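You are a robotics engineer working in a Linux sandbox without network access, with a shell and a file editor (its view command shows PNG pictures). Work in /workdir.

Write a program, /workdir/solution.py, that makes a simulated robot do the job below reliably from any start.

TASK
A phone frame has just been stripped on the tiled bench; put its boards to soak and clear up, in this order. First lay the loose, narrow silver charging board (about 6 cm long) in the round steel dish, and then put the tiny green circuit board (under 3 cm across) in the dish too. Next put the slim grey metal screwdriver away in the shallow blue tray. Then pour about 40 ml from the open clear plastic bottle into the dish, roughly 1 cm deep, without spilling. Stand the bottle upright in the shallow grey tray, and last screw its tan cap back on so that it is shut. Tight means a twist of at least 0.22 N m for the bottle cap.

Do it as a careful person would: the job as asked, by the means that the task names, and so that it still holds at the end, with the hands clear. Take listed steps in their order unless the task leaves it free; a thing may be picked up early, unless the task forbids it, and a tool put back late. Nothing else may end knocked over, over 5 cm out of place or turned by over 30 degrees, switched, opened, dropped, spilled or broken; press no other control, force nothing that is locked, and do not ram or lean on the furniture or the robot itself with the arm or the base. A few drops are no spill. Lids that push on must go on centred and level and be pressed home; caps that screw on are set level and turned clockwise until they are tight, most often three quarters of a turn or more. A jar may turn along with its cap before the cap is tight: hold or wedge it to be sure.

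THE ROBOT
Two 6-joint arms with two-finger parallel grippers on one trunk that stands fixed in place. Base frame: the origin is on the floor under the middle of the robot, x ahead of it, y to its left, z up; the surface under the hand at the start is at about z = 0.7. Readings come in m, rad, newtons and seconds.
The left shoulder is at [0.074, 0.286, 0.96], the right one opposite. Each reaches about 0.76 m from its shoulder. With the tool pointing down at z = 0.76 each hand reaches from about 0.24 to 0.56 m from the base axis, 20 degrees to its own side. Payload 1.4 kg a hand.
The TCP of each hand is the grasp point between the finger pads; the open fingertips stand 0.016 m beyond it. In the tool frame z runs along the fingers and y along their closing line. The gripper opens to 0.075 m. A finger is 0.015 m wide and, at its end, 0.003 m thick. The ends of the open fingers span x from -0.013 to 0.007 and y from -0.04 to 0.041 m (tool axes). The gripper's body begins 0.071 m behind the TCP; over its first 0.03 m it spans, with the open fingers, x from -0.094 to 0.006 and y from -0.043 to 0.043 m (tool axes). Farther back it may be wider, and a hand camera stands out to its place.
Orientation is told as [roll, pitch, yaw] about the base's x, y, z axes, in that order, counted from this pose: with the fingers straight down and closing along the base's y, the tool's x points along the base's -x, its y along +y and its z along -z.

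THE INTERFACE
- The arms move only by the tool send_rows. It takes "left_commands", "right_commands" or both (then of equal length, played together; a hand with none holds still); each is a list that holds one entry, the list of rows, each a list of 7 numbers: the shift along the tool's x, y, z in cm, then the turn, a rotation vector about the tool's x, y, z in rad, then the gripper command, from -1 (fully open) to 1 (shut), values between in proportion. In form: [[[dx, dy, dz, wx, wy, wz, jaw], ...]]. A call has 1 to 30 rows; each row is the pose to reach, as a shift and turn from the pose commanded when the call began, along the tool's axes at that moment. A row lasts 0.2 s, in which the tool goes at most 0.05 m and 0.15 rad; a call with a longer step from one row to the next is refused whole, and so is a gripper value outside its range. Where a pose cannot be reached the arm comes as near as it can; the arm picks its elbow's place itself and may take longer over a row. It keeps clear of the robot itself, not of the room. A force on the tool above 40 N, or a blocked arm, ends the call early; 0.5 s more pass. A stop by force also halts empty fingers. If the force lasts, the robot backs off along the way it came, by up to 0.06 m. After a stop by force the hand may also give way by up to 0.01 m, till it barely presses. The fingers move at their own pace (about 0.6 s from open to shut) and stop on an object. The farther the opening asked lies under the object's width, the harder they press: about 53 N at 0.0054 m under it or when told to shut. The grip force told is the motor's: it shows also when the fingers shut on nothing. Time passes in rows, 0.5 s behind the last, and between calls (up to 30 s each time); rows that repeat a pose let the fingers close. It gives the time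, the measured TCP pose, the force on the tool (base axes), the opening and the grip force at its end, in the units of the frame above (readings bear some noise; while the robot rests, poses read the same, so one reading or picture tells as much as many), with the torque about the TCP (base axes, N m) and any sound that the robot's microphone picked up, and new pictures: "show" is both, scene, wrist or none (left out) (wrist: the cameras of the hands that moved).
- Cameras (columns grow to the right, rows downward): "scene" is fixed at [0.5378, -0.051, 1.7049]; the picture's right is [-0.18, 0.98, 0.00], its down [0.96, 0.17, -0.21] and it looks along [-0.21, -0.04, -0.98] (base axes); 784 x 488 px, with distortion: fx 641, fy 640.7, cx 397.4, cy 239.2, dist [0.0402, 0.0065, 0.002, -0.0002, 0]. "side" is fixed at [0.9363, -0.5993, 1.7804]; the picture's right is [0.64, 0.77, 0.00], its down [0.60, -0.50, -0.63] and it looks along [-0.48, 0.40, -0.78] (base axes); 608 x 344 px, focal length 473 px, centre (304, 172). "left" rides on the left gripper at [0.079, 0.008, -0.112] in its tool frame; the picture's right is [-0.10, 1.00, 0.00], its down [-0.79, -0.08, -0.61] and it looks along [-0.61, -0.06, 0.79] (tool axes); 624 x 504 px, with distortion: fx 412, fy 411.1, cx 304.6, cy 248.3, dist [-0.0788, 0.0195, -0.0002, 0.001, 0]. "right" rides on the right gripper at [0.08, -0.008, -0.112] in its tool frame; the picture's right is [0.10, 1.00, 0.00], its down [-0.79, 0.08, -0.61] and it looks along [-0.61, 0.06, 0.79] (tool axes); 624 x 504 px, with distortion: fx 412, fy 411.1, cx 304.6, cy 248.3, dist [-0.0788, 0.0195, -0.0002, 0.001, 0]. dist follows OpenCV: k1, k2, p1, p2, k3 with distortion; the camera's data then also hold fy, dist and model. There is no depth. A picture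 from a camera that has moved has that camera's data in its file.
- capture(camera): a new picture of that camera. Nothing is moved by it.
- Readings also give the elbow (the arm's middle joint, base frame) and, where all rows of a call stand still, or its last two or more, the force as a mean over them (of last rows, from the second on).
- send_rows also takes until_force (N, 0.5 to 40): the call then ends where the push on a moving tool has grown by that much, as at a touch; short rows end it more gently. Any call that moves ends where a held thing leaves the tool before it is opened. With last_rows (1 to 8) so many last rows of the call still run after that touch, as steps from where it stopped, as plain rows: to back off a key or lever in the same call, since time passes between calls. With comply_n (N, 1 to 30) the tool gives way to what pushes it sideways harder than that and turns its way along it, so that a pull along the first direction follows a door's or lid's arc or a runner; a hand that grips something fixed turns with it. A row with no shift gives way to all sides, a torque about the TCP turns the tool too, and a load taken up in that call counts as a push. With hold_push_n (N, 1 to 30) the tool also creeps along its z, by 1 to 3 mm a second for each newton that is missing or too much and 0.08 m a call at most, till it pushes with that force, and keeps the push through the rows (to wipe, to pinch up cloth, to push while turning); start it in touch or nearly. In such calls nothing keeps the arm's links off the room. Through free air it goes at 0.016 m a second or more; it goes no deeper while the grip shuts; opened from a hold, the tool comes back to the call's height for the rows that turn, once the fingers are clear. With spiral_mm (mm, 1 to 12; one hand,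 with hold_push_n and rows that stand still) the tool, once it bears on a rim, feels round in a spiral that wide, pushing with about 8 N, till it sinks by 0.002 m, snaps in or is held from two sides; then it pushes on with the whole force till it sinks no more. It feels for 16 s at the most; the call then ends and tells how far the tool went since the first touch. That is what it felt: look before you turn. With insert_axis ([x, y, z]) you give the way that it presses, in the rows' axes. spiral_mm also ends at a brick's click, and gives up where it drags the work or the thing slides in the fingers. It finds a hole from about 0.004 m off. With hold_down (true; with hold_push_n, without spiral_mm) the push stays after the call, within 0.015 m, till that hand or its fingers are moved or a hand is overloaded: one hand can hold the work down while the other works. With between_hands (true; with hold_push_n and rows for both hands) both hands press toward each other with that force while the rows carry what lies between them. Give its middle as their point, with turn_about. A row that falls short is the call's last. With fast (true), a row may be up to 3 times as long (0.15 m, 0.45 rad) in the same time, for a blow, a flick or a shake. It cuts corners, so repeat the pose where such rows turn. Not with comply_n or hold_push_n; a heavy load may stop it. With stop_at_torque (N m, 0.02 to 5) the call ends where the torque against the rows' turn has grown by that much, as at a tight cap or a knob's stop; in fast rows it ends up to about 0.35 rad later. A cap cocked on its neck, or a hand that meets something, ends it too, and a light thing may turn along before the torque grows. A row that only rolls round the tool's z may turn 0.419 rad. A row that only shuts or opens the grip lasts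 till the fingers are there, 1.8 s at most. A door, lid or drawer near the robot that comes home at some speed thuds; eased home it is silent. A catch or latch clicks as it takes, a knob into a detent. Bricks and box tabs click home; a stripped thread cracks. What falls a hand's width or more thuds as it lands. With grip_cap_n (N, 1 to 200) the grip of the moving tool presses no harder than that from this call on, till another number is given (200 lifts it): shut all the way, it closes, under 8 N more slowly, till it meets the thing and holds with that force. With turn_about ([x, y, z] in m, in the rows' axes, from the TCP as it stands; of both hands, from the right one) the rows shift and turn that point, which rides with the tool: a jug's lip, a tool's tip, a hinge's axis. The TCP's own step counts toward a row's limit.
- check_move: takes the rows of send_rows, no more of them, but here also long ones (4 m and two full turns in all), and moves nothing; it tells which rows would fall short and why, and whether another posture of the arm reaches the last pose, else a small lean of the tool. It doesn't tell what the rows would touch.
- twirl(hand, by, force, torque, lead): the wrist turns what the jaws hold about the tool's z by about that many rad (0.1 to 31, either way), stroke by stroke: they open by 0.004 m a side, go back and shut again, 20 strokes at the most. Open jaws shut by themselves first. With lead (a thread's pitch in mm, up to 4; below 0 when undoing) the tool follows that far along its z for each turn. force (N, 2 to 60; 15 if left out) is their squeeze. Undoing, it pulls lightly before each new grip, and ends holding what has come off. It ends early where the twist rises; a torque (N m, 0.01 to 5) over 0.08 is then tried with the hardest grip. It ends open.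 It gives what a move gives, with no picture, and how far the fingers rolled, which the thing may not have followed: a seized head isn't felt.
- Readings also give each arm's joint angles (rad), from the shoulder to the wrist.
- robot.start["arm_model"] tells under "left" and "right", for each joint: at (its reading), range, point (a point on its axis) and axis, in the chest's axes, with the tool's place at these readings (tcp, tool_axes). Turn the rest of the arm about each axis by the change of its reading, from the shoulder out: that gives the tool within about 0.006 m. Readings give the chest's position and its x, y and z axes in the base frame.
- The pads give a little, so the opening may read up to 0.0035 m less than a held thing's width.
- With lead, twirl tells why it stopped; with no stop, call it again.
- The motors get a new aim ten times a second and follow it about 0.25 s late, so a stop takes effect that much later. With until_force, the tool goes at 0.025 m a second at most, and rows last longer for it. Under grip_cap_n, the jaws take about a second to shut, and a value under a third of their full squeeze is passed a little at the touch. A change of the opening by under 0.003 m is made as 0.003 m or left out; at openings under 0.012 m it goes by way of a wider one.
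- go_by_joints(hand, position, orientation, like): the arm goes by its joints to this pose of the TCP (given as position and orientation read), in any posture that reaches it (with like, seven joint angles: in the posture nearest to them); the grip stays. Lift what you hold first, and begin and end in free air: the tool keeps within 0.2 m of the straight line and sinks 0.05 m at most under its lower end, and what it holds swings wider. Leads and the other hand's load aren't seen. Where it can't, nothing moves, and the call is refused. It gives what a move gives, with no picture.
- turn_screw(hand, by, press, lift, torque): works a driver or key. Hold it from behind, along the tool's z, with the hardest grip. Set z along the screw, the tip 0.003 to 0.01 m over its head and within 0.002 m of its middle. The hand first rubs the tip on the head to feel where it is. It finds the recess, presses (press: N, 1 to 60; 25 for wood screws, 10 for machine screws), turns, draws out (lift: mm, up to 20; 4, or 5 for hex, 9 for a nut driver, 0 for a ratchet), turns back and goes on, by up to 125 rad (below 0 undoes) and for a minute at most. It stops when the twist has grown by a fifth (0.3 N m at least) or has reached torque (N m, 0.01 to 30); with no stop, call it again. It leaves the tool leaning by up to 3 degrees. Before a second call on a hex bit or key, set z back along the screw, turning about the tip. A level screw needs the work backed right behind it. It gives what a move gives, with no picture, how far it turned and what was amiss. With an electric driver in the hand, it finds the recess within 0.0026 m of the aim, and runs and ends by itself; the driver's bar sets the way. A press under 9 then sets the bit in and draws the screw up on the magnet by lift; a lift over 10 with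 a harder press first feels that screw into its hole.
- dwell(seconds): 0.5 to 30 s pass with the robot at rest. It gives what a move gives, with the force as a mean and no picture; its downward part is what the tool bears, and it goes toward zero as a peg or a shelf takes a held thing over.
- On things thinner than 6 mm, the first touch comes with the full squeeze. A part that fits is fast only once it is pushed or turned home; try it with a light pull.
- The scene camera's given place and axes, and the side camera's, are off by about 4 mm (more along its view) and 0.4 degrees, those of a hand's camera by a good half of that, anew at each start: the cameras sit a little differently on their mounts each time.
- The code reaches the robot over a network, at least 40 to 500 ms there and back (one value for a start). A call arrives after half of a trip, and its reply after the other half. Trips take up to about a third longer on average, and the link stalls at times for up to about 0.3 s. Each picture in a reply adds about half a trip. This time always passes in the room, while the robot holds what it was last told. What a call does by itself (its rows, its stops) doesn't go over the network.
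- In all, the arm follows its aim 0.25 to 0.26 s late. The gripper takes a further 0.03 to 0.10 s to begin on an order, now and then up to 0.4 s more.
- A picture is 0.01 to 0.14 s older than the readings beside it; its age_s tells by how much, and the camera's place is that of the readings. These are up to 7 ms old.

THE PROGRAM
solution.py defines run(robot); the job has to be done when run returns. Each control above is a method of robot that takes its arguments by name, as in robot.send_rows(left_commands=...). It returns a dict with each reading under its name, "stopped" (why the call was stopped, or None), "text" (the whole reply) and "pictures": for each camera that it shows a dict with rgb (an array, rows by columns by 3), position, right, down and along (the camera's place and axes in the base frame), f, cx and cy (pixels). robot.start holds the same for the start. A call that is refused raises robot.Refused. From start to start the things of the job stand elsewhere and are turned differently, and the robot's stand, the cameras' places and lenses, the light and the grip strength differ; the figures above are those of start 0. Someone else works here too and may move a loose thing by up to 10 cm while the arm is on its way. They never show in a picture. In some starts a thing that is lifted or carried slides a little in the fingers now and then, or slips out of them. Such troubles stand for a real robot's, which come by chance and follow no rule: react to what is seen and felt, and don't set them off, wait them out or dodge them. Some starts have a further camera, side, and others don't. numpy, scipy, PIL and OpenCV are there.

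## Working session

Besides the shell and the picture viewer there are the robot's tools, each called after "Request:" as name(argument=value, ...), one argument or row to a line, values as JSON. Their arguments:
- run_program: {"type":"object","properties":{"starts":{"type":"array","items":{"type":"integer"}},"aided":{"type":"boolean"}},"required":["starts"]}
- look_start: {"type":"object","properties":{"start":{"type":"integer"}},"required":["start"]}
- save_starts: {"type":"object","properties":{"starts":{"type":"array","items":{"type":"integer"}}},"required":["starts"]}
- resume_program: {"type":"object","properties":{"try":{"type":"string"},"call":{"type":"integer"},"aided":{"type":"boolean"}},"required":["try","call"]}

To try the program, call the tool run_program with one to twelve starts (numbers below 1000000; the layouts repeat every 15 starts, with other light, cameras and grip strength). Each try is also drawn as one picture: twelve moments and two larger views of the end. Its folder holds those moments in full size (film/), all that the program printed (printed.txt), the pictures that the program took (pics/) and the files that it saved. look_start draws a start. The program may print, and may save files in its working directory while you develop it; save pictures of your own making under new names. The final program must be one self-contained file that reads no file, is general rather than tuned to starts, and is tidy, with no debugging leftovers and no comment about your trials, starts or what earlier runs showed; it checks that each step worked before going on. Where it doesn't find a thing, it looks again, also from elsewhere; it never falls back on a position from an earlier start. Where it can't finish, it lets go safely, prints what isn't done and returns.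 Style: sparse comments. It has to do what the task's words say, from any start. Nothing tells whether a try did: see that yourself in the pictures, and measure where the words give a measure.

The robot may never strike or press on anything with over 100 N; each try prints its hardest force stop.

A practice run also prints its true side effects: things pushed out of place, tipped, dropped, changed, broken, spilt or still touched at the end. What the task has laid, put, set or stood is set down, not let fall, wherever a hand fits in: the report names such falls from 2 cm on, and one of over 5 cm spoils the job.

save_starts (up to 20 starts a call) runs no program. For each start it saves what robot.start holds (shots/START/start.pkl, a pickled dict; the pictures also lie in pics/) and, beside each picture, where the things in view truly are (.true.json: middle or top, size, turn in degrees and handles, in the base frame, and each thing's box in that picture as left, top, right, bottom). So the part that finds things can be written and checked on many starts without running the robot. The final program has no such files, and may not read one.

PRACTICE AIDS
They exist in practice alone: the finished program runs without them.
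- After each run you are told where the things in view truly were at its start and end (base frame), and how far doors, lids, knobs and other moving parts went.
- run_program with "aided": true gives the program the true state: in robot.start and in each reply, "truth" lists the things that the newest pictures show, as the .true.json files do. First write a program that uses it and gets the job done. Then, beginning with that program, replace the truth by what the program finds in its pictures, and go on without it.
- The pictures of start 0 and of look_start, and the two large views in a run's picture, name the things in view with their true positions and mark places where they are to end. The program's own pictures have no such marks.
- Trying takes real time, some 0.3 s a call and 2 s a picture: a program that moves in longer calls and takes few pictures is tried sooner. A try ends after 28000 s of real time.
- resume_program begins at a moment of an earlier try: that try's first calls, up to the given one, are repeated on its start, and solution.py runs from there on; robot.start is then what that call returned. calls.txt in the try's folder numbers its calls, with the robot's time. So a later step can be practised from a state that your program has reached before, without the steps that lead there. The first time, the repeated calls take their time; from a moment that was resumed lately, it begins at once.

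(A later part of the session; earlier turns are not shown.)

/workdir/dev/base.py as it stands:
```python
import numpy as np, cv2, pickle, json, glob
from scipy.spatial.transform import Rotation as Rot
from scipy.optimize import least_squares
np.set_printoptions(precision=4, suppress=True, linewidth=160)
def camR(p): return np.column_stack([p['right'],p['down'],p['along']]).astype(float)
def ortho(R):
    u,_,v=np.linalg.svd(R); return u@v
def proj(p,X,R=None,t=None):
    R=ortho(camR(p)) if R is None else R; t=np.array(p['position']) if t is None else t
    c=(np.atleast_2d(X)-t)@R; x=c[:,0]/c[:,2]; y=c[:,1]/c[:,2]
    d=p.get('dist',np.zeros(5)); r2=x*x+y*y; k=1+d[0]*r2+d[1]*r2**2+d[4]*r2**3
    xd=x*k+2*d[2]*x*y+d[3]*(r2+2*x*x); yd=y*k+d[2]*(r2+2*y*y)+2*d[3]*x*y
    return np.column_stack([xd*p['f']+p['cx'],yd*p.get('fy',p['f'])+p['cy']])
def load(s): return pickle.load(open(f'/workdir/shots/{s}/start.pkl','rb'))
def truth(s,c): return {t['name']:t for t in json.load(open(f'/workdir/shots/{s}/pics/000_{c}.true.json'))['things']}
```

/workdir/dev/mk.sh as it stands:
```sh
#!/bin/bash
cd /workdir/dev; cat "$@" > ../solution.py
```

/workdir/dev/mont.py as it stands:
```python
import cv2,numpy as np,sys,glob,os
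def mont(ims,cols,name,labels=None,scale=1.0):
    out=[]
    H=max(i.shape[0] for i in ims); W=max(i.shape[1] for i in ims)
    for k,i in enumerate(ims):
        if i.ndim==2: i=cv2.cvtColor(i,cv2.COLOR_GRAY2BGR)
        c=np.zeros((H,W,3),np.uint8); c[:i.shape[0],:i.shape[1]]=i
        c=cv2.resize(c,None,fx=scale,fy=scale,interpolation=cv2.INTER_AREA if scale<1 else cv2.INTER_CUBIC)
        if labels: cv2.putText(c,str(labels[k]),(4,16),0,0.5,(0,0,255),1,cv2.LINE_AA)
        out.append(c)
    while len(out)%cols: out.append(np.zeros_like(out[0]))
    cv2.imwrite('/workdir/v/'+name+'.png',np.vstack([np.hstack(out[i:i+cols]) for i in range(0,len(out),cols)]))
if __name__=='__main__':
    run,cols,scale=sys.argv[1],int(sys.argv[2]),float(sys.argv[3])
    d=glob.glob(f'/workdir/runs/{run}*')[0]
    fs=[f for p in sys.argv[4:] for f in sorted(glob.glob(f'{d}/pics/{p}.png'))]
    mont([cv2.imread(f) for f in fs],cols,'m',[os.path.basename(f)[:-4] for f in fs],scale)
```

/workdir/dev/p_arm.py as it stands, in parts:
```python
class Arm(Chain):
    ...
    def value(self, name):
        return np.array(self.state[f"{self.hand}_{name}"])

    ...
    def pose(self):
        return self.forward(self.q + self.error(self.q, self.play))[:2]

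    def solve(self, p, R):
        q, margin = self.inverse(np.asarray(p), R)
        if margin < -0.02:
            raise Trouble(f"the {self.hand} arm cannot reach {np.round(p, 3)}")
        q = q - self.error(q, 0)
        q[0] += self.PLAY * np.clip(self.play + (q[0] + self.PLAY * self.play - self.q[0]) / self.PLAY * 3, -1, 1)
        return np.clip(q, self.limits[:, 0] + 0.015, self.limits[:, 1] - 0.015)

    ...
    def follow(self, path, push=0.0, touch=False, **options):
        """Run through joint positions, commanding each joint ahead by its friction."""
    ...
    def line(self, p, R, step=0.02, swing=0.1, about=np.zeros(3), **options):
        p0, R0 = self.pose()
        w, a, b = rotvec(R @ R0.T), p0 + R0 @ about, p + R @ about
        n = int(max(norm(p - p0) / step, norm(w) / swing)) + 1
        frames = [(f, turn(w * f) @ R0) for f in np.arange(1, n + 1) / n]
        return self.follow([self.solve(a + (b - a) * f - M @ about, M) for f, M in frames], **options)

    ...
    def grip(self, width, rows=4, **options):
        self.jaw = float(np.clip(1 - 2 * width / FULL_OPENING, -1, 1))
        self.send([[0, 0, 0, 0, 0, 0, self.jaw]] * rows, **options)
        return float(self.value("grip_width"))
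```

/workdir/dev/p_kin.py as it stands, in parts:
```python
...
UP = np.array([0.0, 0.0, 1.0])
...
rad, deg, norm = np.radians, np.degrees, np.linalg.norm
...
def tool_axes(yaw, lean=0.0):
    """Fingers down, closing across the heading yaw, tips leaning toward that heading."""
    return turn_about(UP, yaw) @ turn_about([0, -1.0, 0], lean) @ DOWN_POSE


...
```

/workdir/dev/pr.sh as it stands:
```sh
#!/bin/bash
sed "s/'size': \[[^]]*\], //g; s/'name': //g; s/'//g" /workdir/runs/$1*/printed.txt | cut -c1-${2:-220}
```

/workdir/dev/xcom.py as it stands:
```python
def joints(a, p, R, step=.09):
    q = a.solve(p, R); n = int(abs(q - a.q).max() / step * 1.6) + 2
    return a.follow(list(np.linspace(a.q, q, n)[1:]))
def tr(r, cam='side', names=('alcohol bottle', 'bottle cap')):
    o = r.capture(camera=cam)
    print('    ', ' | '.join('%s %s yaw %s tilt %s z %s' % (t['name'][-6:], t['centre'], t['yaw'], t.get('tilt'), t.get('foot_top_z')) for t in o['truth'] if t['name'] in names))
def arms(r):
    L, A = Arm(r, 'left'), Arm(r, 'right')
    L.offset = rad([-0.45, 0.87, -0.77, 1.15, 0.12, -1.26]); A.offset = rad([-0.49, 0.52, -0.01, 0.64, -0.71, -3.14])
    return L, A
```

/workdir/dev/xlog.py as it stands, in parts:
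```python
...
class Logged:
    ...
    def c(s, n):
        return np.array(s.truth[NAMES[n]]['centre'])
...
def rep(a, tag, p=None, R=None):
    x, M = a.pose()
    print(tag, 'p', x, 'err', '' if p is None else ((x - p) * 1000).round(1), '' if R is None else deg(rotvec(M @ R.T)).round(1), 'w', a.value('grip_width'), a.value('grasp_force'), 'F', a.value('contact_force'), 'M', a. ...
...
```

```bash
cd /workdir/dev; tail -1 ../runs/010_start0/calls.txt; cat > x7.py <<'EOF'
def main(r):
    L, A = arms(r); A.jaw = 1.
    p, R = A.pose(); about = np.array([.002, 0, 0]); c = p + R @ about; yaw = 60
    A.grip(0, grip_cap_n=200)
    for stroke in range(3):
        for k in range(5 if stroke == 0 else 6):
            z = A.pose()[0][2]; path = []
            for i in range(5):
                yaw -= 6; R = tool_axes(rad(yaw)); path.append(A.solve(np.r_[c[:2], z] - R @ about, R))
            s = A.follow(path, push=15); rep(A, 'yaw %d' % yaw, c - R @ about, R); tr(r, 'right')
            if abs(A.value('moment')[2]) > .45 or s: return
        p, R = A.pose(); A.follow([A.q] * 3, touch=True); A.grip(.055); rep(A, 'open', p, R); tr(r, 'right')
        A.line(p + UP * .03, R); yaw = 90; A.line(c + UP * .03 - tool_axes(0) @ about, tool_axes(0)); R = tool_axes(rad(yaw)); A.line(c + UP * .03 - R @ about, R)
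        A.line(np.r_[c[:2], p[2]] - R @ about, R, step=.005); A.grip(0); rep(A, 'shut', c - R @ about, R); tr(r, 'right')
EOF
./mk.sh p_kin.py p_arm.py xlog.py xcom.py x7.py
```

```text
118 176.3 s capture
```

Request:
resume_program(
  try="010_start0",
  call=118,
  aided=true,
)

```text
start 0: the program ran to its end; ended at 270 s after 62 calls; force stops 0; side effects: alcohol bottle/cap is still touched; picture: runs/011_start0/film.png
truly, at the start (base frame, m): charging board middle [0.334, 0.073, 0.702], turned 14.0 degrees; dish top [0.529, -0.134, 0.704], turned 172.0 degrees; small circuit board middle [0.327, 0.174, 0.701], turned -60.0 degrees; steel alcohol dish middle [0.529, -0.134, 0.716], turned 172.0 degrees; grey precision screwdriver middle [0.443, 0.214, 0.704], turned 33.0 degrees; board tray top [0.505, 0.061, 0.702], turned 6.0 degrees; alcohol bottle middle [0.611, -0.286, 0.778], turned 104.0 degrees; scrap tray top [0.363, -0.298, 0.702], turned -175.0 degrees; bottle cap middle [0.39, -0.06, 0.711], turned -90.0 degrees; grey scrap tray middle [0.363, -0.298, 0.712], turned -175.0 degrees; blue board tray middle [0.505, 0.061, 0.712], turned 6.0 degrees
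truly, at the end (base frame, m): charging board middle [0.334, 0.073, 0.702], turned 14.0 degrees; dish top [0.529, -0.134, 0.704], turned 172.0 degrees; small circuit board middle [0.327, 0.174, 0.701], turned -60.0 degrees; steel alcohol dish middle [0.529, -0.134, 0.716], turned 172.0 degrees; grey precision screwdriver middle [0.443, 0.214, 0.704], turned 33.0 degrees; board tray top [0.505, 0.061, 0.702], turned 6.0 degrees; alcohol bottle middle [0.41, -0.292, 0.781], turned -152.0 degrees; scrap tray top [0.363, -0.298, 0.702], turned -175.0 degrees; bottle cap middle [0.412, -0.292, 0.851], turned 145.0 degrees; grey scrap tray middle [0.363, -0.298, 0.712], turned -175.0 degrees; stripped phone frame middle [0.65, -0.1, 0.703], turned -90.0 degrees; foil tape strip middle [0.634, -0.062, 0.702], turned -90.0 degrees; foil tape tail middle [0.654, -0.062, 0.702], turned to -0.2 degrees (shut 0.0, open 100.0); narrow charger lead tip middle [0.643, -0.543, 0.703], turned 179.0 degrees; foil tape tail middle [0.67, -0.062, 0.702], turned to 0.2 degrees (shut 0.0, open 100.0); blue board tray middle [0.505, 0.061, 0.712], turned 6.0 degrees
truly, parts that move: foil tape tail turns from 0 (shut) to 100 (open) degrees: -0.2 at the start, -0.2 to -0.2 on the way, -0.2 at the end; foil tape tail turns from 0 (shut) to 100 (open) degrees: 0.2 at the start, 0.2 to 0.2 on the way, 0.2 at the end
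 le cap [0.41, -0.294, 0.851] yaw -36.0 tilt 0 z [0.84, 0.862]
shut p [ 0.41   -0.2923  0.8542] err [  0.3   0.9 -10.4] [-0.2 -0.3  0. ] w 0.0316 53.1 F [-2.1 -1.1  1.5] M [ 0.07 -0.03  0.02] t 238.2
     bottle [0.412, -0.294, 0.78] yaw 24.0 tilt 1 z [0.702, 0.859] | le cap [0.413, -0.294, 0.851] yaw -36.0 tilt 1 z [0.839, 0.862]
yaw 60 p [ 0.4174 -0.2895  0.8519] err [  6.8   4.  -12.6] [ 0.8 -1.3  1.2] w 0.0316 52.7 F [-2.6  0.9 13.1] M [-0.25 -0.04  0.15] t 240.4
     bottle [0.419, -0.29, 0.78] yaw -5.0 tilt 1 z [0.702, 0.859] | le cap [0.419, -0.291, 0.851] yaw -64.0 tilt 1 z [0.839, 0.862]
yaw 30 p [ 0.4191 -0.2983  0.8513] err [  7.7  -4.1 -13.3] [-1.2 -1.2  0.6] w 0.0316 53.0 F [-1.8 -0.7 14.9] M [0.03 0.14 0.1 ] t 242.7
     bottle [0.419, -0.299, 0.78] yaw -31.0 tilt 0 z [0.702, 0.858] | le cap [0.419, -0.299, 0.85] yaw -95.0 tilt 0 z [0.839, 0.862]
yaw 0 p [ 0.4137 -0.2994  0.8511] err [  2.   -4.2 -13.5] [-1.3 -0.   0.6] w 0.0316 53.1 F [-3.9  0.7 14. ] M [-0.22 -0.12  0.19] t 244.9
     bottle [0.412, -0.297, 0.78] yaw -61.0 tilt 0 z [0.702, 0.858] | le cap [0.413, -0.297, 0.85] yaw -125.0 tilt 0 z [0.839, 0.861]
yaw -30 p [ 0.4094 -0.3016  0.8514] err [ -2.   -5.4 -13.2] [-1.5  0.4  1.1] w 0.0316 53.0 F [ 2.1 -0.7 14. ] M [-0.1   0.19  0.18] t 247.2
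     bottle [0.409, -0.297, 0.78] yaw -91.0 tilt 0 z [0.702, 0.858] | le cap [0.409, -0.297, 0.85] yaw -155.0 tilt 0 z [0.839, 0.861]
yaw -60 p [ 0.4058 -0.3025  0.8512] err [ -4.9  -5.5 -13.3] [-1.3  1.   0.8] w 0.0316 53.1 F [ 2.7 -0.3 14.7] M [-0.08  0.19  0.16] t 249.4
     bottle [0.407, -0.295, 0.78] yaw -121.0 tilt 0 z [0.702, 0.858] | le cap [0.407, -0.295, 0.85] yaw 175.0 tilt 0 z [0.839, 0.861]
yaw -90 p [ 0.4031 -0.2998  0.8512] err [ -6.6  -2.6 -13.3] [-0.6  1.4  0.5] w 0.0316 52.7 F [ 1.  -0.1 13.2] M [-0.21  0.11  0.14] t 251.6
     bottle [0.407, -0.292, 0.78] yaw -151.0 tilt 0 z [0.702, 0.858] | le cap [0.407, -0.292, 0.85] yaw 145.0 tilt 0 z [0.839, 0.861]
open p [ 0.4037 -0.299   0.8533] err [0.6 0.8 2.1] [ 0.3 -0.3 -0.1] w 0.0546 0.1 F [ 0.9 -0.2  0.3] M [-0.01  0.    0.05] t 255.2
     bottle [0.407, -0.292, 0.78] yaw -152.0 tilt 0 z [0.702, 0.858] | le cap [0.407, -0.292, 0.85] yaw 145.0 tilt 0 z [0.839, 0.861]
shut p [ 0.4099 -0.2936  0.8517] err [  0.2  -0.4 -12.9] [-0.2 -0.4  0.3] w 0.0319 53.2 F [-0.3  0.5  2.2] M [0.06 0.02 0.01] t 269.4
     bottle [0.41, -0.292, 0.781] yaw -152.0 tilt 2 z [0.701, 0.861] | le cap [0.412, -0.292, 0.851] yaw 145.0 tilt 2 z [0.839, 0.863]
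```

```bash
cd /workdir/dev; ./pr.sh 011 200 | sed 's/ p \[[^]]*\]//'
```

```text
yaw 30 err [-0.1 -0.1 -3.4] [-0.1  0.2 -0.1] w 0.0316 52.0 F [ 1.9  1.2 17.3] M [0.01 0.16 0.05] t 179.9
     bottle [0.409, -0.295, 0.78] yaw 105.0 tilt 0 z [0.701, 0.858] | le cap [0.409, -0.295, 0.852] yaw -95.0 tilt 0 z [0.841, 0.864]
yaw 0 err [ 0.3 -1.8 -3.9] [-0.4 -0.   0. ] w 0.0316 51.6 F [-4.1 -1.3 18. ] M [0.1  0.13 0.05] t 182.1
     bottle [0.409, -0.295, 0.78] yaw 105.0 tilt 0 z [0.701, 0.858] | le cap [0.409, -0.295, 0.852] yaw -125.0 tilt 0 z [0.841, 0.863]
yaw -30 err [-0.9 -3.8 -4.1] [-0.8 -0.1  0.1] w 0.0316 51.3 F [ 2.3 -0.7 16.8] M [0.07 0.18 0.08] t 184.3
     bottle [0.408, -0.295, 0.78] yaw 104.0 tilt 0 z [0.701, 0.858] | le cap [0.408, -0.294, 0.852] yaw -155.0 tilt 0 z [0.841, 0.863]
yaw -60 err [-2.  -5.  -4.4] [-0.7  0.1 -0.3] w 0.0316 52.4 F [ 2.8  0.1 17.6] M [-0.03  0.13  0.09] t 186.6
     bottle [0.408, -0.294, 0.78] yaw 104.0 tilt 0 z [0.701, 0.858] | le cap [0.409, -0.294, 0.851] yaw 175.0 tilt 0 z [0.84, 0.863]
yaw -90 err [-4.3 -4.  -5. ] [-0.9  0.4 -0.1] w 0.0316 51.9 F [ 0.3 -1.4 18.1] M [0.1  0.12 0.05] t 188.8
     bottle [0.409, -0.293, 0.78] yaw 103.0 tilt 0 z [0.701, 0.858] | le cap [0.409, -0.293, 0.851] yaw 145.0 tilt 0 z [0.84, 0.862]
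open err [ 3.7  0.3 -0.2] [ 0.3 -1.3 -0.2] w 0.0546 0.1 F [0.3 0.1 2.6] M [0.08 0.01 0.05] t 192.7
     bottle [0.409, -0.293, 0.78] yaw 103.0 tilt 0 z [0.702, 0.858] | le cap [0.409, -0.293, 0.852] yaw 144.0 tilt 0 z [0.841, 0.863]
shut err [-1.9 -0.8 -6.8] [-0.   0.2  0.2] w 0.0316 52.9 F [0.6 0.1 1.6] M [ 0.06 -0.04 -0.03] t 206.7
     bottle [0.41, -0.293, 0.78] yaw 103.0 tilt 1 z [0.702, 0.859] | le cap [0.41, -0.293, 0.852] yaw 144.0 tilt 1 z [0.841, 0.863]
yaw 60 err [-0.1  2.2 -9.7] [ 0.3  0.5 -0.1] w 0.0316 53.1 F [-3.7  0.3 14. ] M [-0.02 -0.2   0.07] t 209.0
     bottle [0.412, -0.291, 0.78] yaw 94.0 tilt 1 z [0.701, 0.858] | le cap [0.413, -0.291, 0.851] yaw 114.0 tilt 1 z [0.84, 0.862]
yaw 30 err [ -0.2   1.7 -10.4] [-0.1  0.3  0. ] w 0.0316 52.7 F [-5.   1.5 14.1] M [ 0.01 -0.07  0.01] t 211.2
     bottle [0.412, -0.291, 0.78] yaw 94.0 tilt 0 z [0.701, 0.858] | le cap [0.413, -0.291, 0.851] yaw 84.0 tilt 1 z [0.84, 0.862]
yaw 0 err [ -0.4   0.9 -10.6] [-0.4  0.3  0.1] w 0.0316 52.9 F [-1.9  0.9 13.6] M [-0.11 -0.01  0.  ] t 213.5
     bottle [0.412, -0.291, 0.78] yaw 93.0 tilt 0 z [0.701, 0.858] | le cap [0.413, -0.292, 0.85] yaw 54.0 tilt 1 z [0.839, 0.862]
yaw -30 err [  0.6  -1.7 -10.7] [-0.7 -0.1  0.1] w 0.0316 53.1 F [ 1.9  1.3 13.5] M [-0.13  0.18  0.13] t 215.7
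     bottle [0.414, -0.294, 0.78] yaw 83.0 tilt 0 z [0.702, 0.858] | le cap [0.414, -0.294, 0.85] yaw 24.0 tilt 0 z [0.839, 0.861]
yaw -60 err [ -1.1  -2.  -10.6] [-0.8  0.2  0.5] w 0.0316 53.2 F [ 2.9  0.4 14.3] M [-0.2   0.21  0.17] t 217.9
     bottle [0.412, -0.294, 0.78] yaw 54.0 tilt 0 z [0.702, 0.858] | le cap [0.412, -0.294, 0.85] yaw -5.0 tilt 0 z [0.839, 0.861]
yaw -90 err [ -3.3  -2.8 -10.7] [-0.8  0.5  0.4] w 0.0316 53.0 F [ 0.9 -0.1 13.1] M [-0.03  0.17  0.18] t 220.1
     bottle [0.41, -0.294, 0.78] yaw 24.0 tilt 0 z [0.702, 0.858] | le cap [0.41, -0.294, 0.85] yaw -35.0 tilt 0 z [0.839, 0.861]
open err [1.  0.8 2.8] [ 0.3 -0.3 -0.6] w 0.0546 0.1 F [0.7 0.2 0.6] M [0.06 0.04 0.05] t 223.7
     bottle [0.41, -0.294, 0.78] yaw 24.0 tilt 0 z [0.702, 0.858] | le cap [0.41, -0.294, 0.851] yaw -36.0 tilt 0 z [0.84, 0.862]
shut err [  0.3   0.9 -10.4] [-0.2 -0.3  0. ] w 0.0316 53.1 F [-2.1 -1.1  1.5] M [ 0.07 -0.03  0.02] t 238.2
     bottle [0.412, -0.294, 0.78] yaw 24.0 tilt 1 z [0.702, 0.859] | le cap [0.413, -0.294, 0.851] yaw -36.0 tilt 1 z [0.839, 0.862]
yaw 60 err [  6.8   4.  -12.6] [ 0.8 -1.3  1.2] w 0.0316 52.7 F [-2.6  0.9 13.1] M [-0.25 -0.04  0.15] t 240.4
     bottle [0.419, -0.29, 0.78] yaw -5.0 tilt 1 z [0.702, 0.859] | le cap [0.419, -0.291, 0.851] yaw -64.0 tilt 1 z [0.839, 0.862]
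yaw 30 err [  7.7  -4.1 -13.3] [-1.2 -1.2  0.6] w 0.0316 53.0 F [-1.8 -0.7 14.9] M [0.03 0.14 0.1 ] t 242.7
     bottle [0.419, -0.299, 0.78] yaw -31.0 tilt 0 z [0.702, 0.858] | le cap [0.419, -0.299, 0.85] yaw -95.0 tilt 0 z [0.839, 0.862]
yaw 0 err [  2.   -4.2 -13.5] [-1.3 -0.   0.6] w 0.0316 53.1 F [-3.9  0.7 14. ] M [-0.22 -0.12  0.19] t 244.9
     bottle [0.412, -0.297, 0.78] yaw -61.0 tilt 0 z [0.702, 0.858] | le cap [0.413, -0.297, 0.85] yaw -125.0 tilt 0 z [0.839, 0.861]
yaw -30 err [ -2.   -5.4 -13.2] [-1.5  0.4  1.1] w 0.0316 53.0 F [ 2.1 -0.7 14. ] M [-0.1   0.19  0.18] t 247.2
     bottle [0.409, -0.297, 0.78] yaw -91.0 tilt 0 z [0.702, 0.858] | le cap [0.409, -0.297, 0.85] yaw -155.0 tilt 0 z [0.839, 0.861]
yaw -60 err [ -4.9  -5.5 -13.3] [-1.3  1.   0.8] w 0.0316 53.1 F [ 2.7 -0.3 14.7] M [-0.08  0.19  0.16] t 249.4
     bottle [0.407, -0.295, 0.78] yaw -121.0 tilt 0 z [0.702, 0.858] | le cap [0.407, -0.295, 0.85] yaw 175.0 tilt 0 z [0.839, 0.861]
yaw -90 err [ -6.6  -2.6 -13.3] [-0.6  1.4  0.5] w 0.0316 52.7 F [ 1.  -0.1 13.2] M [-0.21  0.11  0.14] t 251.6
     bottle [0.407, -0.292, 0.78] yaw -151.0 tilt 0 z [0.702, 0.858] | le cap [0.407, -0.292, 0.85] yaw 145.0 tilt 0 z [0.839, 0.861]
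open err [0.6 0.8 2.1] [ 0.3 -0.3 -0.1] w 0.0546 0.1 F [ 0.9 -0.2  0.3] M [-0.01  0.    0.05] t 255.2
     bottle [0.407, -0.292, 0.78] yaw -152.0 tilt 0 z [0.702, 0.858] | le cap [0.407, -0.292, 0.85] yaw 145.0 tilt 0 z [0.839, 0.861]
shut err [  0.2  -0.4 -12.9] [-0.2 -0.4  0.3] w 0.0319 53.2 F [-0.3  0.5  2.2] M [0.06 0.02 0.01] t 269.4
     bottle [0.41, -0.292, 0.781] yaw -152.0 tilt 2 z [0.701, 0.861] | le cap [0.412, -0.292, 0.851] yaw 145.0 tilt 2 z [0.839, 0.863]
```

```bash
cd /workdir/dev; sed -n '119,140p' ../runs/011_start0/calls.txt | tr '\n' ';'; cat > x7.py <<'EOF'
def main(r):
    L, A = arms(r); A.jaw = 1.
    p, R = A.pose(); about = np.array([.002, 0, 0]); c = p + R @ about; yaw = 60
    A.grip(0, grip_cap_n=200)
    def spin(yaw, by, push, n, **k):
        z = A.pose()[0][2]; path = []
        for i in range(n):
            R = tool_axes(rad(yaw - by * (i + 1) / n)); path.append(A.solve(np.r_[c[:2], z] - R @ about, R))
        s = A.follow(path, push=push, **k); yaw -= by; rep(A, 'yaw %d' % yaw, c - R @ about, R); print('     lag', deg(A.aim - A.q).round(2), s); tr(r, 'right')
        return yaw, s
    yaw, s = spin(yaw, 180, 10, 25)
    p, R = A.pose(); A.follow([A.q] * 3, touch=True); A.grip(.055); rep(A, 'open', p, R); tr(r, 'right')
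    c[2] = .864
    A.line(p + UP * .03, R); yaw = 90; A.line(c + UP * .03 - tool_axes(0) @ about, tool_axes(0)); R = tool_axes(rad(yaw)); A.line(c + UP * .03 - R @ about, R)
    A.line(c - R @ about, R, step=.005); A.grip(0); rep(A, 'shut', c - R @ about, R); tr(r, 'right')
    yaw, s = spin(yaw, 0, 29, 4)
    yaw, s = spin(yaw, 45, 29, 7)
    for k in range(8):
        yaw, s = spin(yaw, 10, 29, 2)
        if s: break
    p, R = A.pose(); A.follow([A.q] * 4, touch=True); A.grip(.055); rep(A, 'open', p, R); A.line(p + UP * .05, R); tr(r, 'right')
EOF
./mk.sh p_kin.py p_arm.py xlog.py xcom.py x7.py
```

```text
119 177.9 s send_rows;120 179.9 s send_rows;121 180.1 s capture;122 182.1 s send_rows;123 182.3 s capture;124 184.3 s send_rows;125 184.5 s capture;126 186.6 s send_rows;127 186.8 s capture;128 188.8 s send_rows;129 189.0 s capture;130 190.6 s send_rows;131 192.7 s send_rows;132 192.9 s capture;133 194.4 s send_rows;134 198.5 s send_rows;135 202.6 s send_rows;136 204.9 s send_rows;137 206.7 s send_rows;138 206.8 s capture;139 209.0 s send_rows;140 209.2 s capture;
```

Request:
resume_program(
  try="010_start0",
  call=118,
  aided=true,
)

```text
start 0: the program ran to its end; ended at 218 s after 26 calls; force stops 1, the hardest at 40 N; side effects: none; picture: runs/012_start0/film.png
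truly, at the start (base frame, m): charging board middle [0.334, 0.073, 0.702], turned 14.0 degrees; dish top [0.529, -0.134, 0.704], turned 172.0 degrees; small circuit board middle [0.327, 0.174, 0.701], turned -60.0 degrees; steel alcohol dish middle [0.529, -0.134, 0.716], turned 172.0 degrees; grey precision screwdriver middle [0.443, 0.214, 0.704], turned 33.0 degrees; board tray top [0.505, 0.061, 0.702], turned 6.0 degrees; alcohol bottle middle [0.611, -0.286, 0.778], turned 104.0 degrees; scrap tray top [0.363, -0.298, 0.702], turned -175.0 degrees; bottle cap middle [0.39, -0.06, 0.711], turned -90.0 degrees; grey scrap tray middle [0.363, -0.298, 0.712], turned -175.0 degrees; blue board tray middle [0.505, 0.061, 0.712], turned 6.0 degrees
truly, at the end (base frame, m): charging board middle [0.334, 0.073, 0.702], turned 14.0 degrees; dish top [0.529, -0.134, 0.704], turned 172.0 degrees; small circuit board middle [0.327, 0.174, 0.701], turned -60.0 degrees; steel alcohol dish middle [0.529, -0.134, 0.716], turned 172.0 degrees; grey precision screwdriver middle [0.443, 0.214, 0.704], turned 33.0 degrees; board tray top [0.505, 0.061, 0.702], turned 6.0 degrees; alcohol bottle middle [0.402, -0.298, 0.78], turned 98.0 degrees; scrap tray top [0.363, -0.298, 0.702], turned -175.0 degrees; bottle cap middle [0.402, -0.298, 0.851], turned 44.0 degrees; grey scrap tray middle [0.363, -0.298, 0.712], turned -175.0 degrees; stripped phone frame middle [0.65, -0.1, 0.703], turned -90.0 degrees; foil tape strip middle [0.634, -0.062, 0.702], turned -90.0 degrees; foil tape tail middle [0.654, -0.062, 0.702], turned to -0.2 degrees (shut 0.0, open 100.0); narrow charger lead tip middle [0.643, -0.543, 0.703], turned 179.0 degrees; foil tape tail middle [0.67,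 -0.062, 0.702], turned to 0.2 degrees (shut 0.0, open 100.0); blue board tray middle [0.505, 0.061, 0.712], turned 6.0 degrees
truly, parts that move: foil tape tail turns from 0 (shut) to 100 (open) degrees: -0.2 at the start, -0.2 to -0.2 on the way, -0.2 at the end; foil tape tail turns from 0 (shut) to 100 (open) degrees: 0.2 at the start, 0.2 to 0.2 on the way, 0.2 at the end
0.01] t 202.7
     bottle [0.411, -0.294, 0.781] yaw 100.0 tilt 1 z [0.702, 0.859] | le cap [0.412, -0.294, 0.852] yaw 114.0 tilt 1 z [0.84, 0.863]
yaw 90 p [ 0.4062 -0.2918  0.8564] err [-3.4  1.4 -7.6] [ 0.6  1.3 -0.4] w 0.0316 52.4 F [-2.3  1.  24.7] M [-0.13 -0.38  0.03] t 204.8
     lag [-0.12  6.34  4.18 -0.29 -6.45  0.13] None
     bottle [0.411, -0.294, 0.78] yaw 99.0 tilt 1 z [0.701, 0.859] | le cap [0.413, -0.295, 0.851] yaw 114.0 tilt 2 z [0.84, 0.863]
yaw 45 p [ 0.4096 -0.2937  0.8545] err [-1.5  0.2 -9.5] [-0.3  0.5  0.1] w 0.0316 53.3 F [-2.9  1.7 27.9] M [-0.18 -0.17  0.07] t 207.4
     lag [-0.37  7.16  3.91 -5.02 -4.68  0.34] None
     bottle [0.411, -0.294, 0.779] yaw 98.0 tilt 1 z [0.701, 0.858] | le cap [0.411, -0.295, 0.85] yaw 69.0 tilt 1 z [0.839, 0.862]
yaw 35 p [ 0.4097 -0.294   0.8538] err [ -1.6   0.1 -10.2] [-0.6  0.4  0.4] w 0.0316 53.2 F [-3.8  1.9 29.5] M [-0.15 -0.13  0.05] t 208.9
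     lag [-0.5   7.41  3.75 -5.65 -4.46  0.49] None
     bottle [0.411, -0.294, 0.779] yaw 98.0 tilt 0 z [0.701, 0.858] | le cap [0.411, -0.295, 0.85] yaw 60.0 tilt 1 z [0.839, 0.861]
yaw 25 p [ 0.4096 -0.2948  0.8542] err [-1.9 -0.4 -9.8] [-0.9  0.7  0. ] w 0.0316 53.1 F [-3.2  1.7 27.9] M [-0.22 -0.24  0.05] t 210.6
     lag [-0.51  7.28  4.15 -6.69 -3.7   0.12] None
     bottle [0.41, -0.294, 0.78] yaw 98.0 tilt 0 z [0.702, 0.858] | le cap [0.411, -0.295, 0.85] yaw 49.0 tilt 1 z [0.839, 0.862]
  [call 21 send_rows] stopped in row 3 (right hand): the force on the tool passed its limit at 40 N (the readings are from after the stop); the commanded pose is now the measured one ['stopped in row 3 (right hand): the force on the tool passed its limit at 40 N (the readings are from after the stop); the commanded pose is now the measured one']
yaw 15 p [ 0.407  -0.2972  0.8622] err [-4.5 -2.5 -1.8] [-1.7  0.8  5.4] w 0.0315 53.0 F [-0.5  0.6  3.7] M [-0.06  0.    0.01] t 212.1
     lag [0. 0. 0. 0. 0. 0.] stopped in row 3 (right hand): the force on the tool passed its limit at 40 N (the readings are from after the stop); the commanded pose is now the measured one
     bottle [0.404, -0.298, 0.781] yaw 98.0 tilt 1 z [0.702, 0.859] | le cap [0.405, -0.297, 0.851] yaw 44.0 tilt 2 z [0.839, 0.863]
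open p [ 0.4101 -0.2975  0.8587] err [ 3.1 -0.3 -3.4] [ 0.  -0.8 -0.1] w 0.0545 0.0 F [-1.2  0.9  2. ] M [-0.13  0.01 -0.01] t 215.8
     bottle [0.402, -0.298, 0.78] yaw 98.0 tilt 0 z [0.702, 0.858] | le cap [0.402, -0.298, 0.851] yaw 44.0 tilt 0 z [0.84, 0.862]
```

```bash
cd /workdir/dev; ./pr.sh 012 200 | sed 's/ p \[[^]]*\]//; s/ z \[[^]]*\]//g' | head -32
```

```text
yaw -120 err [-5.5 -3.7 -3.9] [-0.6  0.8  0. ] w 0.0316 52.0 F [ 0.8 -1.6 11.4] M [-0.03 -0.04  0.07] t 183.9
     lag [0.58 1.99 1.23 1.23 1.43 0.58] None
     bottle [0.409, -0.294, 0.78] yaw 100.0 tilt 1 | le cap [0.41, -0.294, 0.851] yaw 115.0 tilt 1
open err [3.1 0.2 1.5] [ 0.1 -1.  -0.1] w 0.0546 0.0 F [ 0.3 -0.6  1.3] M [0.07 0.04 0.  ] t 187.8
     bottle [0.409, -0.294, 0.78] yaw 100.0 tilt 0 | le cap [0.409, -0.294, 0.851] yaw 114.0 tilt 0
shut err [ 0.3  0.8 -0.1] [ 0.1 -0.1  0.3] w 0.0316 52.7 F [0.9 0.7 1.4] M [0.05 0.   0.01] t 202.7
     bottle [0.411, -0.294, 0.781] yaw 100.0 tilt 1 | le cap [0.412, -0.294, 0.852] yaw 114.0 tilt 1
yaw 90 err [-3.4  1.4 -7.6] [ 0.6  1.3 -0.4] w 0.0316 52.4 F [-2.3  1.  24.7] M [-0.13 -0.38  0.03] t 204.8
     lag [-0.12  6.34  4.18 -0.29 -6.45  0.13] None
     bottle [0.411, -0.294, 0.78] yaw 99.0 tilt 1 | le cap [0.413, -0.295, 0.851] yaw 114.0 tilt 2
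yaw 45 err [-1.5  0.2 -9.5] [-0.3  0.5  0.1] w 0.0316 53.3 F [-2.9  1.7 27.9] M [-0.18 -0.17  0.07] t 207.4
     lag [-0.37  7.16  3.91 -5.02 -4.68  0.34] None
     bottle [0.411, -0.294, 0.779] yaw 98.0 tilt 1 | le cap [0.411, -0.295, 0.85] yaw 69.0 tilt 1
yaw 35 err [ -1.6   0.1 -10.2] [-0.6  0.4  0.4] w 0.0316 53.2 F [-3.8  1.9 29.5] M [-0.15 -0.13  0.05] t 208.9
     lag [-0.5   7.41  3.75 -5.65 -4.46  0.49] None
     bottle [0.411, -0.294, 0.779] yaw 98.0 tilt 0 | le cap [0.411, -0.295, 0.85] yaw 60.0 tilt 1
yaw 25 err [-1.9 -0.4 -9.8] [-0.9  0.7  0. ] w 0.0316 53.1 F [-3.2  1.7 27.9] M [-0.22 -0.24  0.05] t 210.6
     lag [-0.51  7.28  4.15 -6.69 -3.7   0.12] None
     bottle [0.41, -0.294, 0.78] yaw 98.0 tilt 0 | le cap [0.411, -0.295, 0.85] yaw 49.0 tilt 1
  [call 21 send_rows] stopped in row 3 (right hand): the force on the tool passed its limit at 40 N (the readings are from after the stop); the commanded pose is now the measured one [stopped in row 3
yaw 15 err [-4.5 -2.5 -1.8] [-1.7  0.8  5.4] w 0.0315 53.0 F [-0.5  0.6  3.7] M [-0.06  0.    0.01] t 212.1
     lag [0. 0. 0. 0. 0. 0.] stopped in row 3 (right hand): the force on the tool passed its limit at 40 N (the readings are from after the stop); the commanded pose is now the measured one
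     bottle [0.404, -0.298, 0.781] yaw 98.0 tilt 1 | le cap [0.405, -0.297, 0.851] yaw 44.0 tilt 2
open err [ 3.1 -0.3 -3.4] [ 0.  -0.8 -0.1] w 0.0545 0.0 F [-1.2  0.9  2. ] M [-0.13  0.01 -0.01] t 215.8
     bottle [0.402, -0.298, 0.78] yaw 98.0 tilt 0 | le cap [0.402, -0.298, 0.851] yaw 44.0 tilt 0
```

```bash
cd /workdir/dev; sed -n '119,134p' ../runs/012_start0/calls.txt | tr '\n' ';'; cat > x7.py <<'EOF'
def main(r):
    L, A = arms(r); A.jaw = 1.
    p, R = A.pose(); about = np.array([.002, 0, 0]); c = p + R @ about; yaw = 90
    def spin(yaw, by, push, n, **k):
        z = A.pose()[0][2]; path = []
        for i in range(n):
            R = tool_axes(rad(yaw - by * (i + 1) / n)); path.append(A.solve(np.r_[c[:2], z] - R @ about, R))
        s = A.follow(path, push=push, **k); yaw -= by; rep(A, 'push %d yaw %d' % (push, yaw), c - R @ about, R); print('     lag', deg(A.aim - A.q).round(2), s and s[:80], A.state.get('right_mean force')); tr(r, 'right')
        return yaw, s
    yaw, s = spin(yaw, 0, 22, 4)
    yaw, s = spin(yaw, 60, 22, 10)
    for push in (22, 22, 22, 24, 24, 26, 26, 28, 28):
        yaw, s = spin(yaw, 10, push, 6)
        if s: yaw, s = spin(yaw, 0, push, 4)
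    for tq in (.1, .15, .2, .25):
        yaw, s = spin(yaw, -5, 25, 4)
        yaw, s = spin(yaw, 15, 25, 8, stop_at_torque=tq)
    p, R = A.pose(); A.follow([A.q] * 4, touch=True); A.grip(.055); rep(A, 'open', p, R); A.line(p + UP * .05, R); tr(r, 'right')
EOF
./mk.sh p_kin.py p_arm.py xlog.py xcom.py x7.py
```

```text
119 177.9 s send_rows;120 183.9 s send_rows;121 184.1 s capture;122 185.7 s send_rows;123 187.8 s send_rows;124 188.0 s capture;125 189.4 s send_rows;126 194.6 s send_rows;127 198.7 s send_rows;128 201.0 s send_rows;129 202.7 s send_rows;130 202.9 s capture;131 204.8 s send_rows;132 204.9 s capture;133 207.4 s send_rows;134 207.6 s capture;
```

Request:
resume_program(
  try="012_start0",
  call=130,
  aided=true,
)

```text
start 0: the program crashed; ended at 234 s after 27 calls; force stops 0; side effects: alcohol bottle/cap is still touched; picture: runs/013_start0/film.png
truly, at the start (base frame, m): charging board middle [0.334, 0.073, 0.702], turned 14.0 degrees; dish top [0.529, -0.134, 0.704], turned 172.0 degrees; small circuit board middle [0.327, 0.174, 0.701], turned -60.0 degrees; steel alcohol dish middle [0.529, -0.134, 0.716], turned 172.0 degrees; grey precision screwdriver middle [0.443, 0.214, 0.704], turned 33.0 degrees; board tray top [0.505, 0.061, 0.702], turned 6.0 degrees; alcohol bottle middle [0.611, -0.286, 0.778], turned 104.0 degrees; scrap tray top [0.363, -0.298, 0.702], turned -175.0 degrees; bottle cap middle [0.39, -0.06, 0.711], turned -90.0 degrees; grey scrap tray middle [0.363, -0.298, 0.712], turned -175.0 degrees; blue board tray middle [0.505, 0.061, 0.712], turned 6.0 degrees
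truly, at the end (base frame, m): charging board middle [0.334, 0.073, 0.702], turned 14.0 degrees; dish top [0.529, -0.134, 0.704], turned 172.0 degrees; small circuit board middle [0.327, 0.174, 0.701], turned -60.0 degrees; steel alcohol dish middle [0.529, -0.134, 0.716], turned 172.0 degrees; grey precision screwdriver middle [0.443, 0.214, 0.704], turned 33.0 degrees; board tray top [0.505, 0.061, 0.702], turned 6.0 degrees; alcohol bottle middle [0.401, -0.293, 0.78], turned 37.0 degrees; scrap tray top [0.363, -0.298, 0.702], turned -175.0 degrees; bottle cap middle [0.402, -0.294, 0.851], turned -32.0 degrees; grey scrap tray middle [0.363, -0.298, 0.712], turned -175.0 degrees; stripped phone frame middle [0.65, -0.1, 0.703], turned -90.0 degrees; foil tape strip middle [0.634, -0.062, 0.702], turned -90.0 degrees; narrow charger lead tip middle [0.643, -0.543, 0.703], turned 179.0 degrees; foil tape tail middle [0.654, -0.062, 0.702], turned to -0.2 degrees (shut 0.0, open 100.0); foil tape tail middle [0.67, -0.062, 0.702], turned to 0.2 degrees (shut 0.0, open 100.0); blue board tray middle [0.505, 0.061, 0.712], turned 6.0 degrees
truly, parts that move: foil tape tail turns from 0 (shut) to 100 (open) degrees: -0.2 at the start, -0.2 to -0.2 on the way, -0.2 at the end; foil tape tail turns from 0 (shut) to 100 (open) degrees: 0.2 at the start, 0.2 to 0.2 on the way, 0.2 at the end
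.8] [-1.3  1.8  2.3] w 0.0315 52.7 F [ 1.9 -0.2 27.8] M [0.03 0.2  0.32] t 229.9
     lag [-0.14  6.09  4.53 -4.79  3.93  2.56] None None
     bottle [0.405, -0.294, 0.78] yaw 36.0 tilt 0 z [0.702, 0.858] | le cap [0.405, -0.295, 0.85] yaw -33.0 tilt 0 z [0.839, 0.861]
push 25 yaw -55 p [ 0.4033 -0.3024  0.8553] err [-7.8 -5.5 -8.5] [-1.1  2.3 -0.6] w 0.0315 53.2 F [-2.9 -1.3 26.5] M [-0.08 -0.33 -0.2 ] t 231.9
     lag [ 0.68  6.17  3.84 -4.94  3.24 -0.48] None None
     bottle [0.405, -0.295, 0.78] yaw 37.0 tilt 0 z [0.702, 0.858] | le cap [0.405, -0.295, 0.85] yaw -31.0 tilt 0 z [0.839, 0.861]
  [call 25 send_rows] stopped in row 3 (right hand): the torque grew by the amount asked; the commanded pose is now the measured one ['stopped in row 3 (right hand): the torque grew by the amount asked; the commanded pose is now the measured one']
push 25 yaw -70 p [ 0.3994 -0.2997  0.8618] err [-11.3  -2.6  -2. ] [-0.   2.1 14.1] w 0.0315 52.5 F [-0.8  0.1  2. ] M [0.09 0.   0.03] t 233.4
     lag [0. 0. 0. 0. 0. 0.] stopped in row 3 (right hand): the torque grew by the amount asked; the commande None
     bottle [0.401, -0.293, 0.78] yaw 37.0 tilt 1 z [0.702, 0.859] | le cap [0.402, -0.294, 0.851] yaw -32.0 tilt 1 z [0.839, 0.862]
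Traceback (most recent call last):
  File "solution.py", line 237, in run
    main(r)
    ~~~~^^^
  File "solution.py", line 265, in main
    yaw, s = spin(yaw, -5, 25, 4)
             ~~~~^^^^^^^^^^^^^^^^
  File "solution.py", line 257, in spin
    s = A.follow(path, push=push, **k); yaw -= by; rep(A, 'push %d yaw %d' % (push, yaw), c - R @ about, R); print('     lag', deg(A.aim - A.q).round(2), s and s[:80], A.state.get('right_mean force')); tr(r, 'right')
  File "solution.py", line 182, in follow
    reply = self.send(rows + rows[-1:], **options)
  File "solution.py", line 158, in send
    reply = self.robot.send_rows(**{self.hand + "_commands": [rows]}, **options)
  File "solution.py", line 220, in f
    o = getattr(s._r, name)(**k); s.log.append((name, k, o)); s.note(o)
Refused: row 1 steps farther than a row can; nothing moved
```

```bash
cd /workdir/dev; ./pr.sh 013 200 | sed 's/ p \[[^]]*\]//; s/ z \[[^]]*\]//g; s/w 0.03[0-9]* [0-9.]* //' | cut -c1-150
```

```text
push 22 yaw 90 err [-0.6  1.2 -3.8] [ 0.4  0.7 -0.2] F [-2.2 -1.2 22.4] M [ 0.07 -0.28  0.01] t 204.8
     lag [ 0.17  5.    3.5  -0.29 -4.95  0.19] None None
     bottle [0.411, -0.294, 0.78] yaw 99.0 tilt 1 | le cap [0.413, -0.294, 0.851] yaw 114.0 tilt 2
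push 22 yaw 30 err [ 1.  -0.5 -4.9] [-0.7  0.3  0.1] F [-1.2  2.  24. ] M [-0.23 -0.33  0.07] t 208.0
     lag [-0.42  5.29  3.39 -4.52 -2.85  0.25] None None
     bottle [0.411, -0.294, 0.78] yaw 99.0 tilt 1 | le cap [0.412, -0.295, 0.851] yaw 54.0 tilt 1
push 22 yaw 20 err [ 0.4 -0.9 -5.2] [-0.7  0.4  0.3] F [-3.1  0.6 22.7] M [-0.26 -0.31  0.01] t 210.4
     lag [-0.41  5.43  3.38 -5.02 -2.54  0.45] None None
     bottle [0.411, -0.294, 0.78] yaw 98.0 tilt 0 | le cap [0.411, -0.295, 0.851] yaw 45.0 tilt 1
push 22 yaw 10 err [ 0.9 -0.9 -5.5] [-1.   0.4  1.2] F [-2.2  1.3 23.4] M [-0.24 -0.16  0.19] t 212.8
     lag [-0.61  5.39  3.47 -5.16 -1.96  1.1 ] None None
     bottle [0.411, -0.294, 0.78] yaw 97.0 tilt 0 | le cap [0.411, -0.294, 0.85] yaw 36.0 tilt 1
push 22 yaw 0 err [ 2.5 -2.9 -5.5] [-1.1 -0.1  1.6] F [ 1.2  1.5 25.7] M [-0.28  0.33  0.22] t 215.2
     lag [-0.43  5.48  3.51 -5.41 -1.25  1.72] None None
     bottle [0.413, -0.296, 0.78] yaw 89.0 tilt 0 | le cap [0.413, -0.296, 0.85] yaw 26.0 tilt 0
push 24 yaw -10 err [ 0.4 -7.6 -6.1] [-1.5 -0.   1.2] F [ 3.6 -0.9 24. ] M [-0.03  0.54  0.15] t 217.6
     lag [ 0.15  5.    3.87 -5.44 -0.66  1.88] None None
     bottle [0.412, -0.3, 0.78] yaw 79.0 tilt 0 | le cap [0.412, -0.3, 0.85] yaw 16.0 tilt 0
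push 24 yaw -20 err [-2.  -8.6 -5.9] [-1.6  0.5  1.6] F [ 2.2 -0.2 24.5] M [-0.02  0.15  0.3 ] t 220.1
     lag [ 0.21  5.04  3.98 -5.76  0.12  2.32] None None
     bottle [0.409, -0.301, 0.78] yaw 71.0 tilt 0 | le cap [0.409, -0.301, 0.85] yaw 6.0 tilt 0
push 26 yaw -30 err [-4.6 -7.9 -6.7] [-1.6  1.1  2.2] F [ 0.2 -0.8 26.4] M [-0.08  0.02  0.3 ] t 222.5
     lag [ 0.05  5.44  4.18 -6.01  1.08  2.65] None None
     bottle [0.408, -0.299, 0.78] yaw 63.0 tilt 0 | le cap [0.408, -0.299, 0.85] yaw -4.0 tilt 0
push 26 yaw -40 err [-6.6 -6.7 -7. ] [-1.6  1.4  2. ] F [ 1.3 -0.3 26.6] M [0.   0.   0.26] t 225.0
     lag [-0.08  5.59  4.12 -5.75  1.89  2.38] None None
     bottle [0.406, -0.297, 0.78] yaw 54.0 tilt 0 | le cap [0.407, -0.297, 0.85] yaw -14.0 tilt 0
push 28 yaw -50 err [-7.9 -6.3 -7.3] [-1.4  1.5  2.3] F [ 2.4  0.1 27.8] M [-0.02  0.27  0.35] t 227.5
     lag [-0.04  6.18  4.34 -5.36  3.15  2.68] None None
     bottle [0.406, -0.296, 0.78] yaw 46.0 tilt 0 | le cap [0.406, -0.296, 0.85] yaw -23.0 tilt 0
push 28 yaw -60 err [-9.  -4.9 -7.8] [-1.3  1.8  2.3] F [ 1.9 -0.2 27.8] M [0.03 0.2  0.32] t 229.9
     lag [-0.14  6.09  4.53 -4.79  3.93  2.56] None None
     bottle [0.405, -0.294, 0.78] yaw 36.0 tilt 0 | le cap [0.405, -0.295, 0.85] yaw -33.0 tilt 0
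push 25 yaw -55 err [-7.8 -5.5 -8.5] [-1.1  2.3 -0.6] F [-2.9 -1.3 26.5] M [-0.08 -0.33 -0.2 ] t 231.9
     lag [ 0.68  6.17  3.84 -4.94  3.24 -0.48] None None
     bottle [0.405, -0.295, 0.78] yaw 37.0 tilt 0 | le cap [0.405, -0.295, 0.85] yaw -31.0 tilt 0
  [call 25 send_rows] stopped in row 3 (right hand): the torque grew by the amount asked; the commanded pose is now the measured one [stopped in row 3
push 25 yaw -70 err [-11.3  -2.6  -2. ] [-0.   2.1 14.1] F [-0.8  0.1  2. ] M [0.09 0.   0.03] t 233.4
     lag [0. 0. 0. 0. 0. 0.] stopped in row 3 (right hand): the torque grew by the amount asked; the commande None
     bottle [0.401, -0.293, 0.78] yaw 37.0 tilt 1 | le cap [0.402, -0.294, 0.851] yaw -32.0 tilt 1
Traceback (most recent call last):
  File "solution.py", line 237, in run
    main(r)
    ~~~~^^^
  File "solution.py", line 265, in main
    yaw, s = spin(yaw, -5, 25, 4)
             ~~~~^^^^^^^^^^^^^^^^
  File "solution.py", line 257, in spin
    s = A.follow(path, push=push, **k); yaw -= by; rep(A, push %d yaw %d % (push, yaw), c - R @ about, R); print(     lag, deg(A.aim - A.q).round(2), 
  File "solution.py", line 182, in follow
    reply = self.send(rows + rows[-1:], **options)
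  File "solution.py", line 158, in send
    reply = self.robot.send_rows(**{self.hand + "_commands": [rows]}, **options)
  File "solution.py", line 220, in f
    o = getattr(s._r, name)(**k); s.log.append((name, k, o)); s.note(o)
Refused: row 1 steps farther than a row can; nothing moved
```

```bash
cd /workdir/dev; cat > e15.py <<'EOF'
from base import *
from mont import mont
import sys
ims=[]
for s in map(int,sys.argv[2:]):
    p=load(s)['pictures'][sys.argv[1]]
    x,y=np.meshgrid(np.arange(.78,.15,-.001),np.arange(.48,-.46,-.001),indexing='ij')
    u=proj(p,np.c_[x.ravel(),y.ravel(),np.full(x.size,.703)]).astype(np.float32).reshape(*x.shape,2)
    ims.append(cv2.remap(p['rgb'][...,::-1].copy(),u[...,0],u[...,1],cv2.INTER_CUBIC))
mont(ims,3,'m',sys.argv[2:],.68)
EOF
python3 e15.py scene 2 3 5 7 8 11 12 14 19
```

```text
(no output)
```

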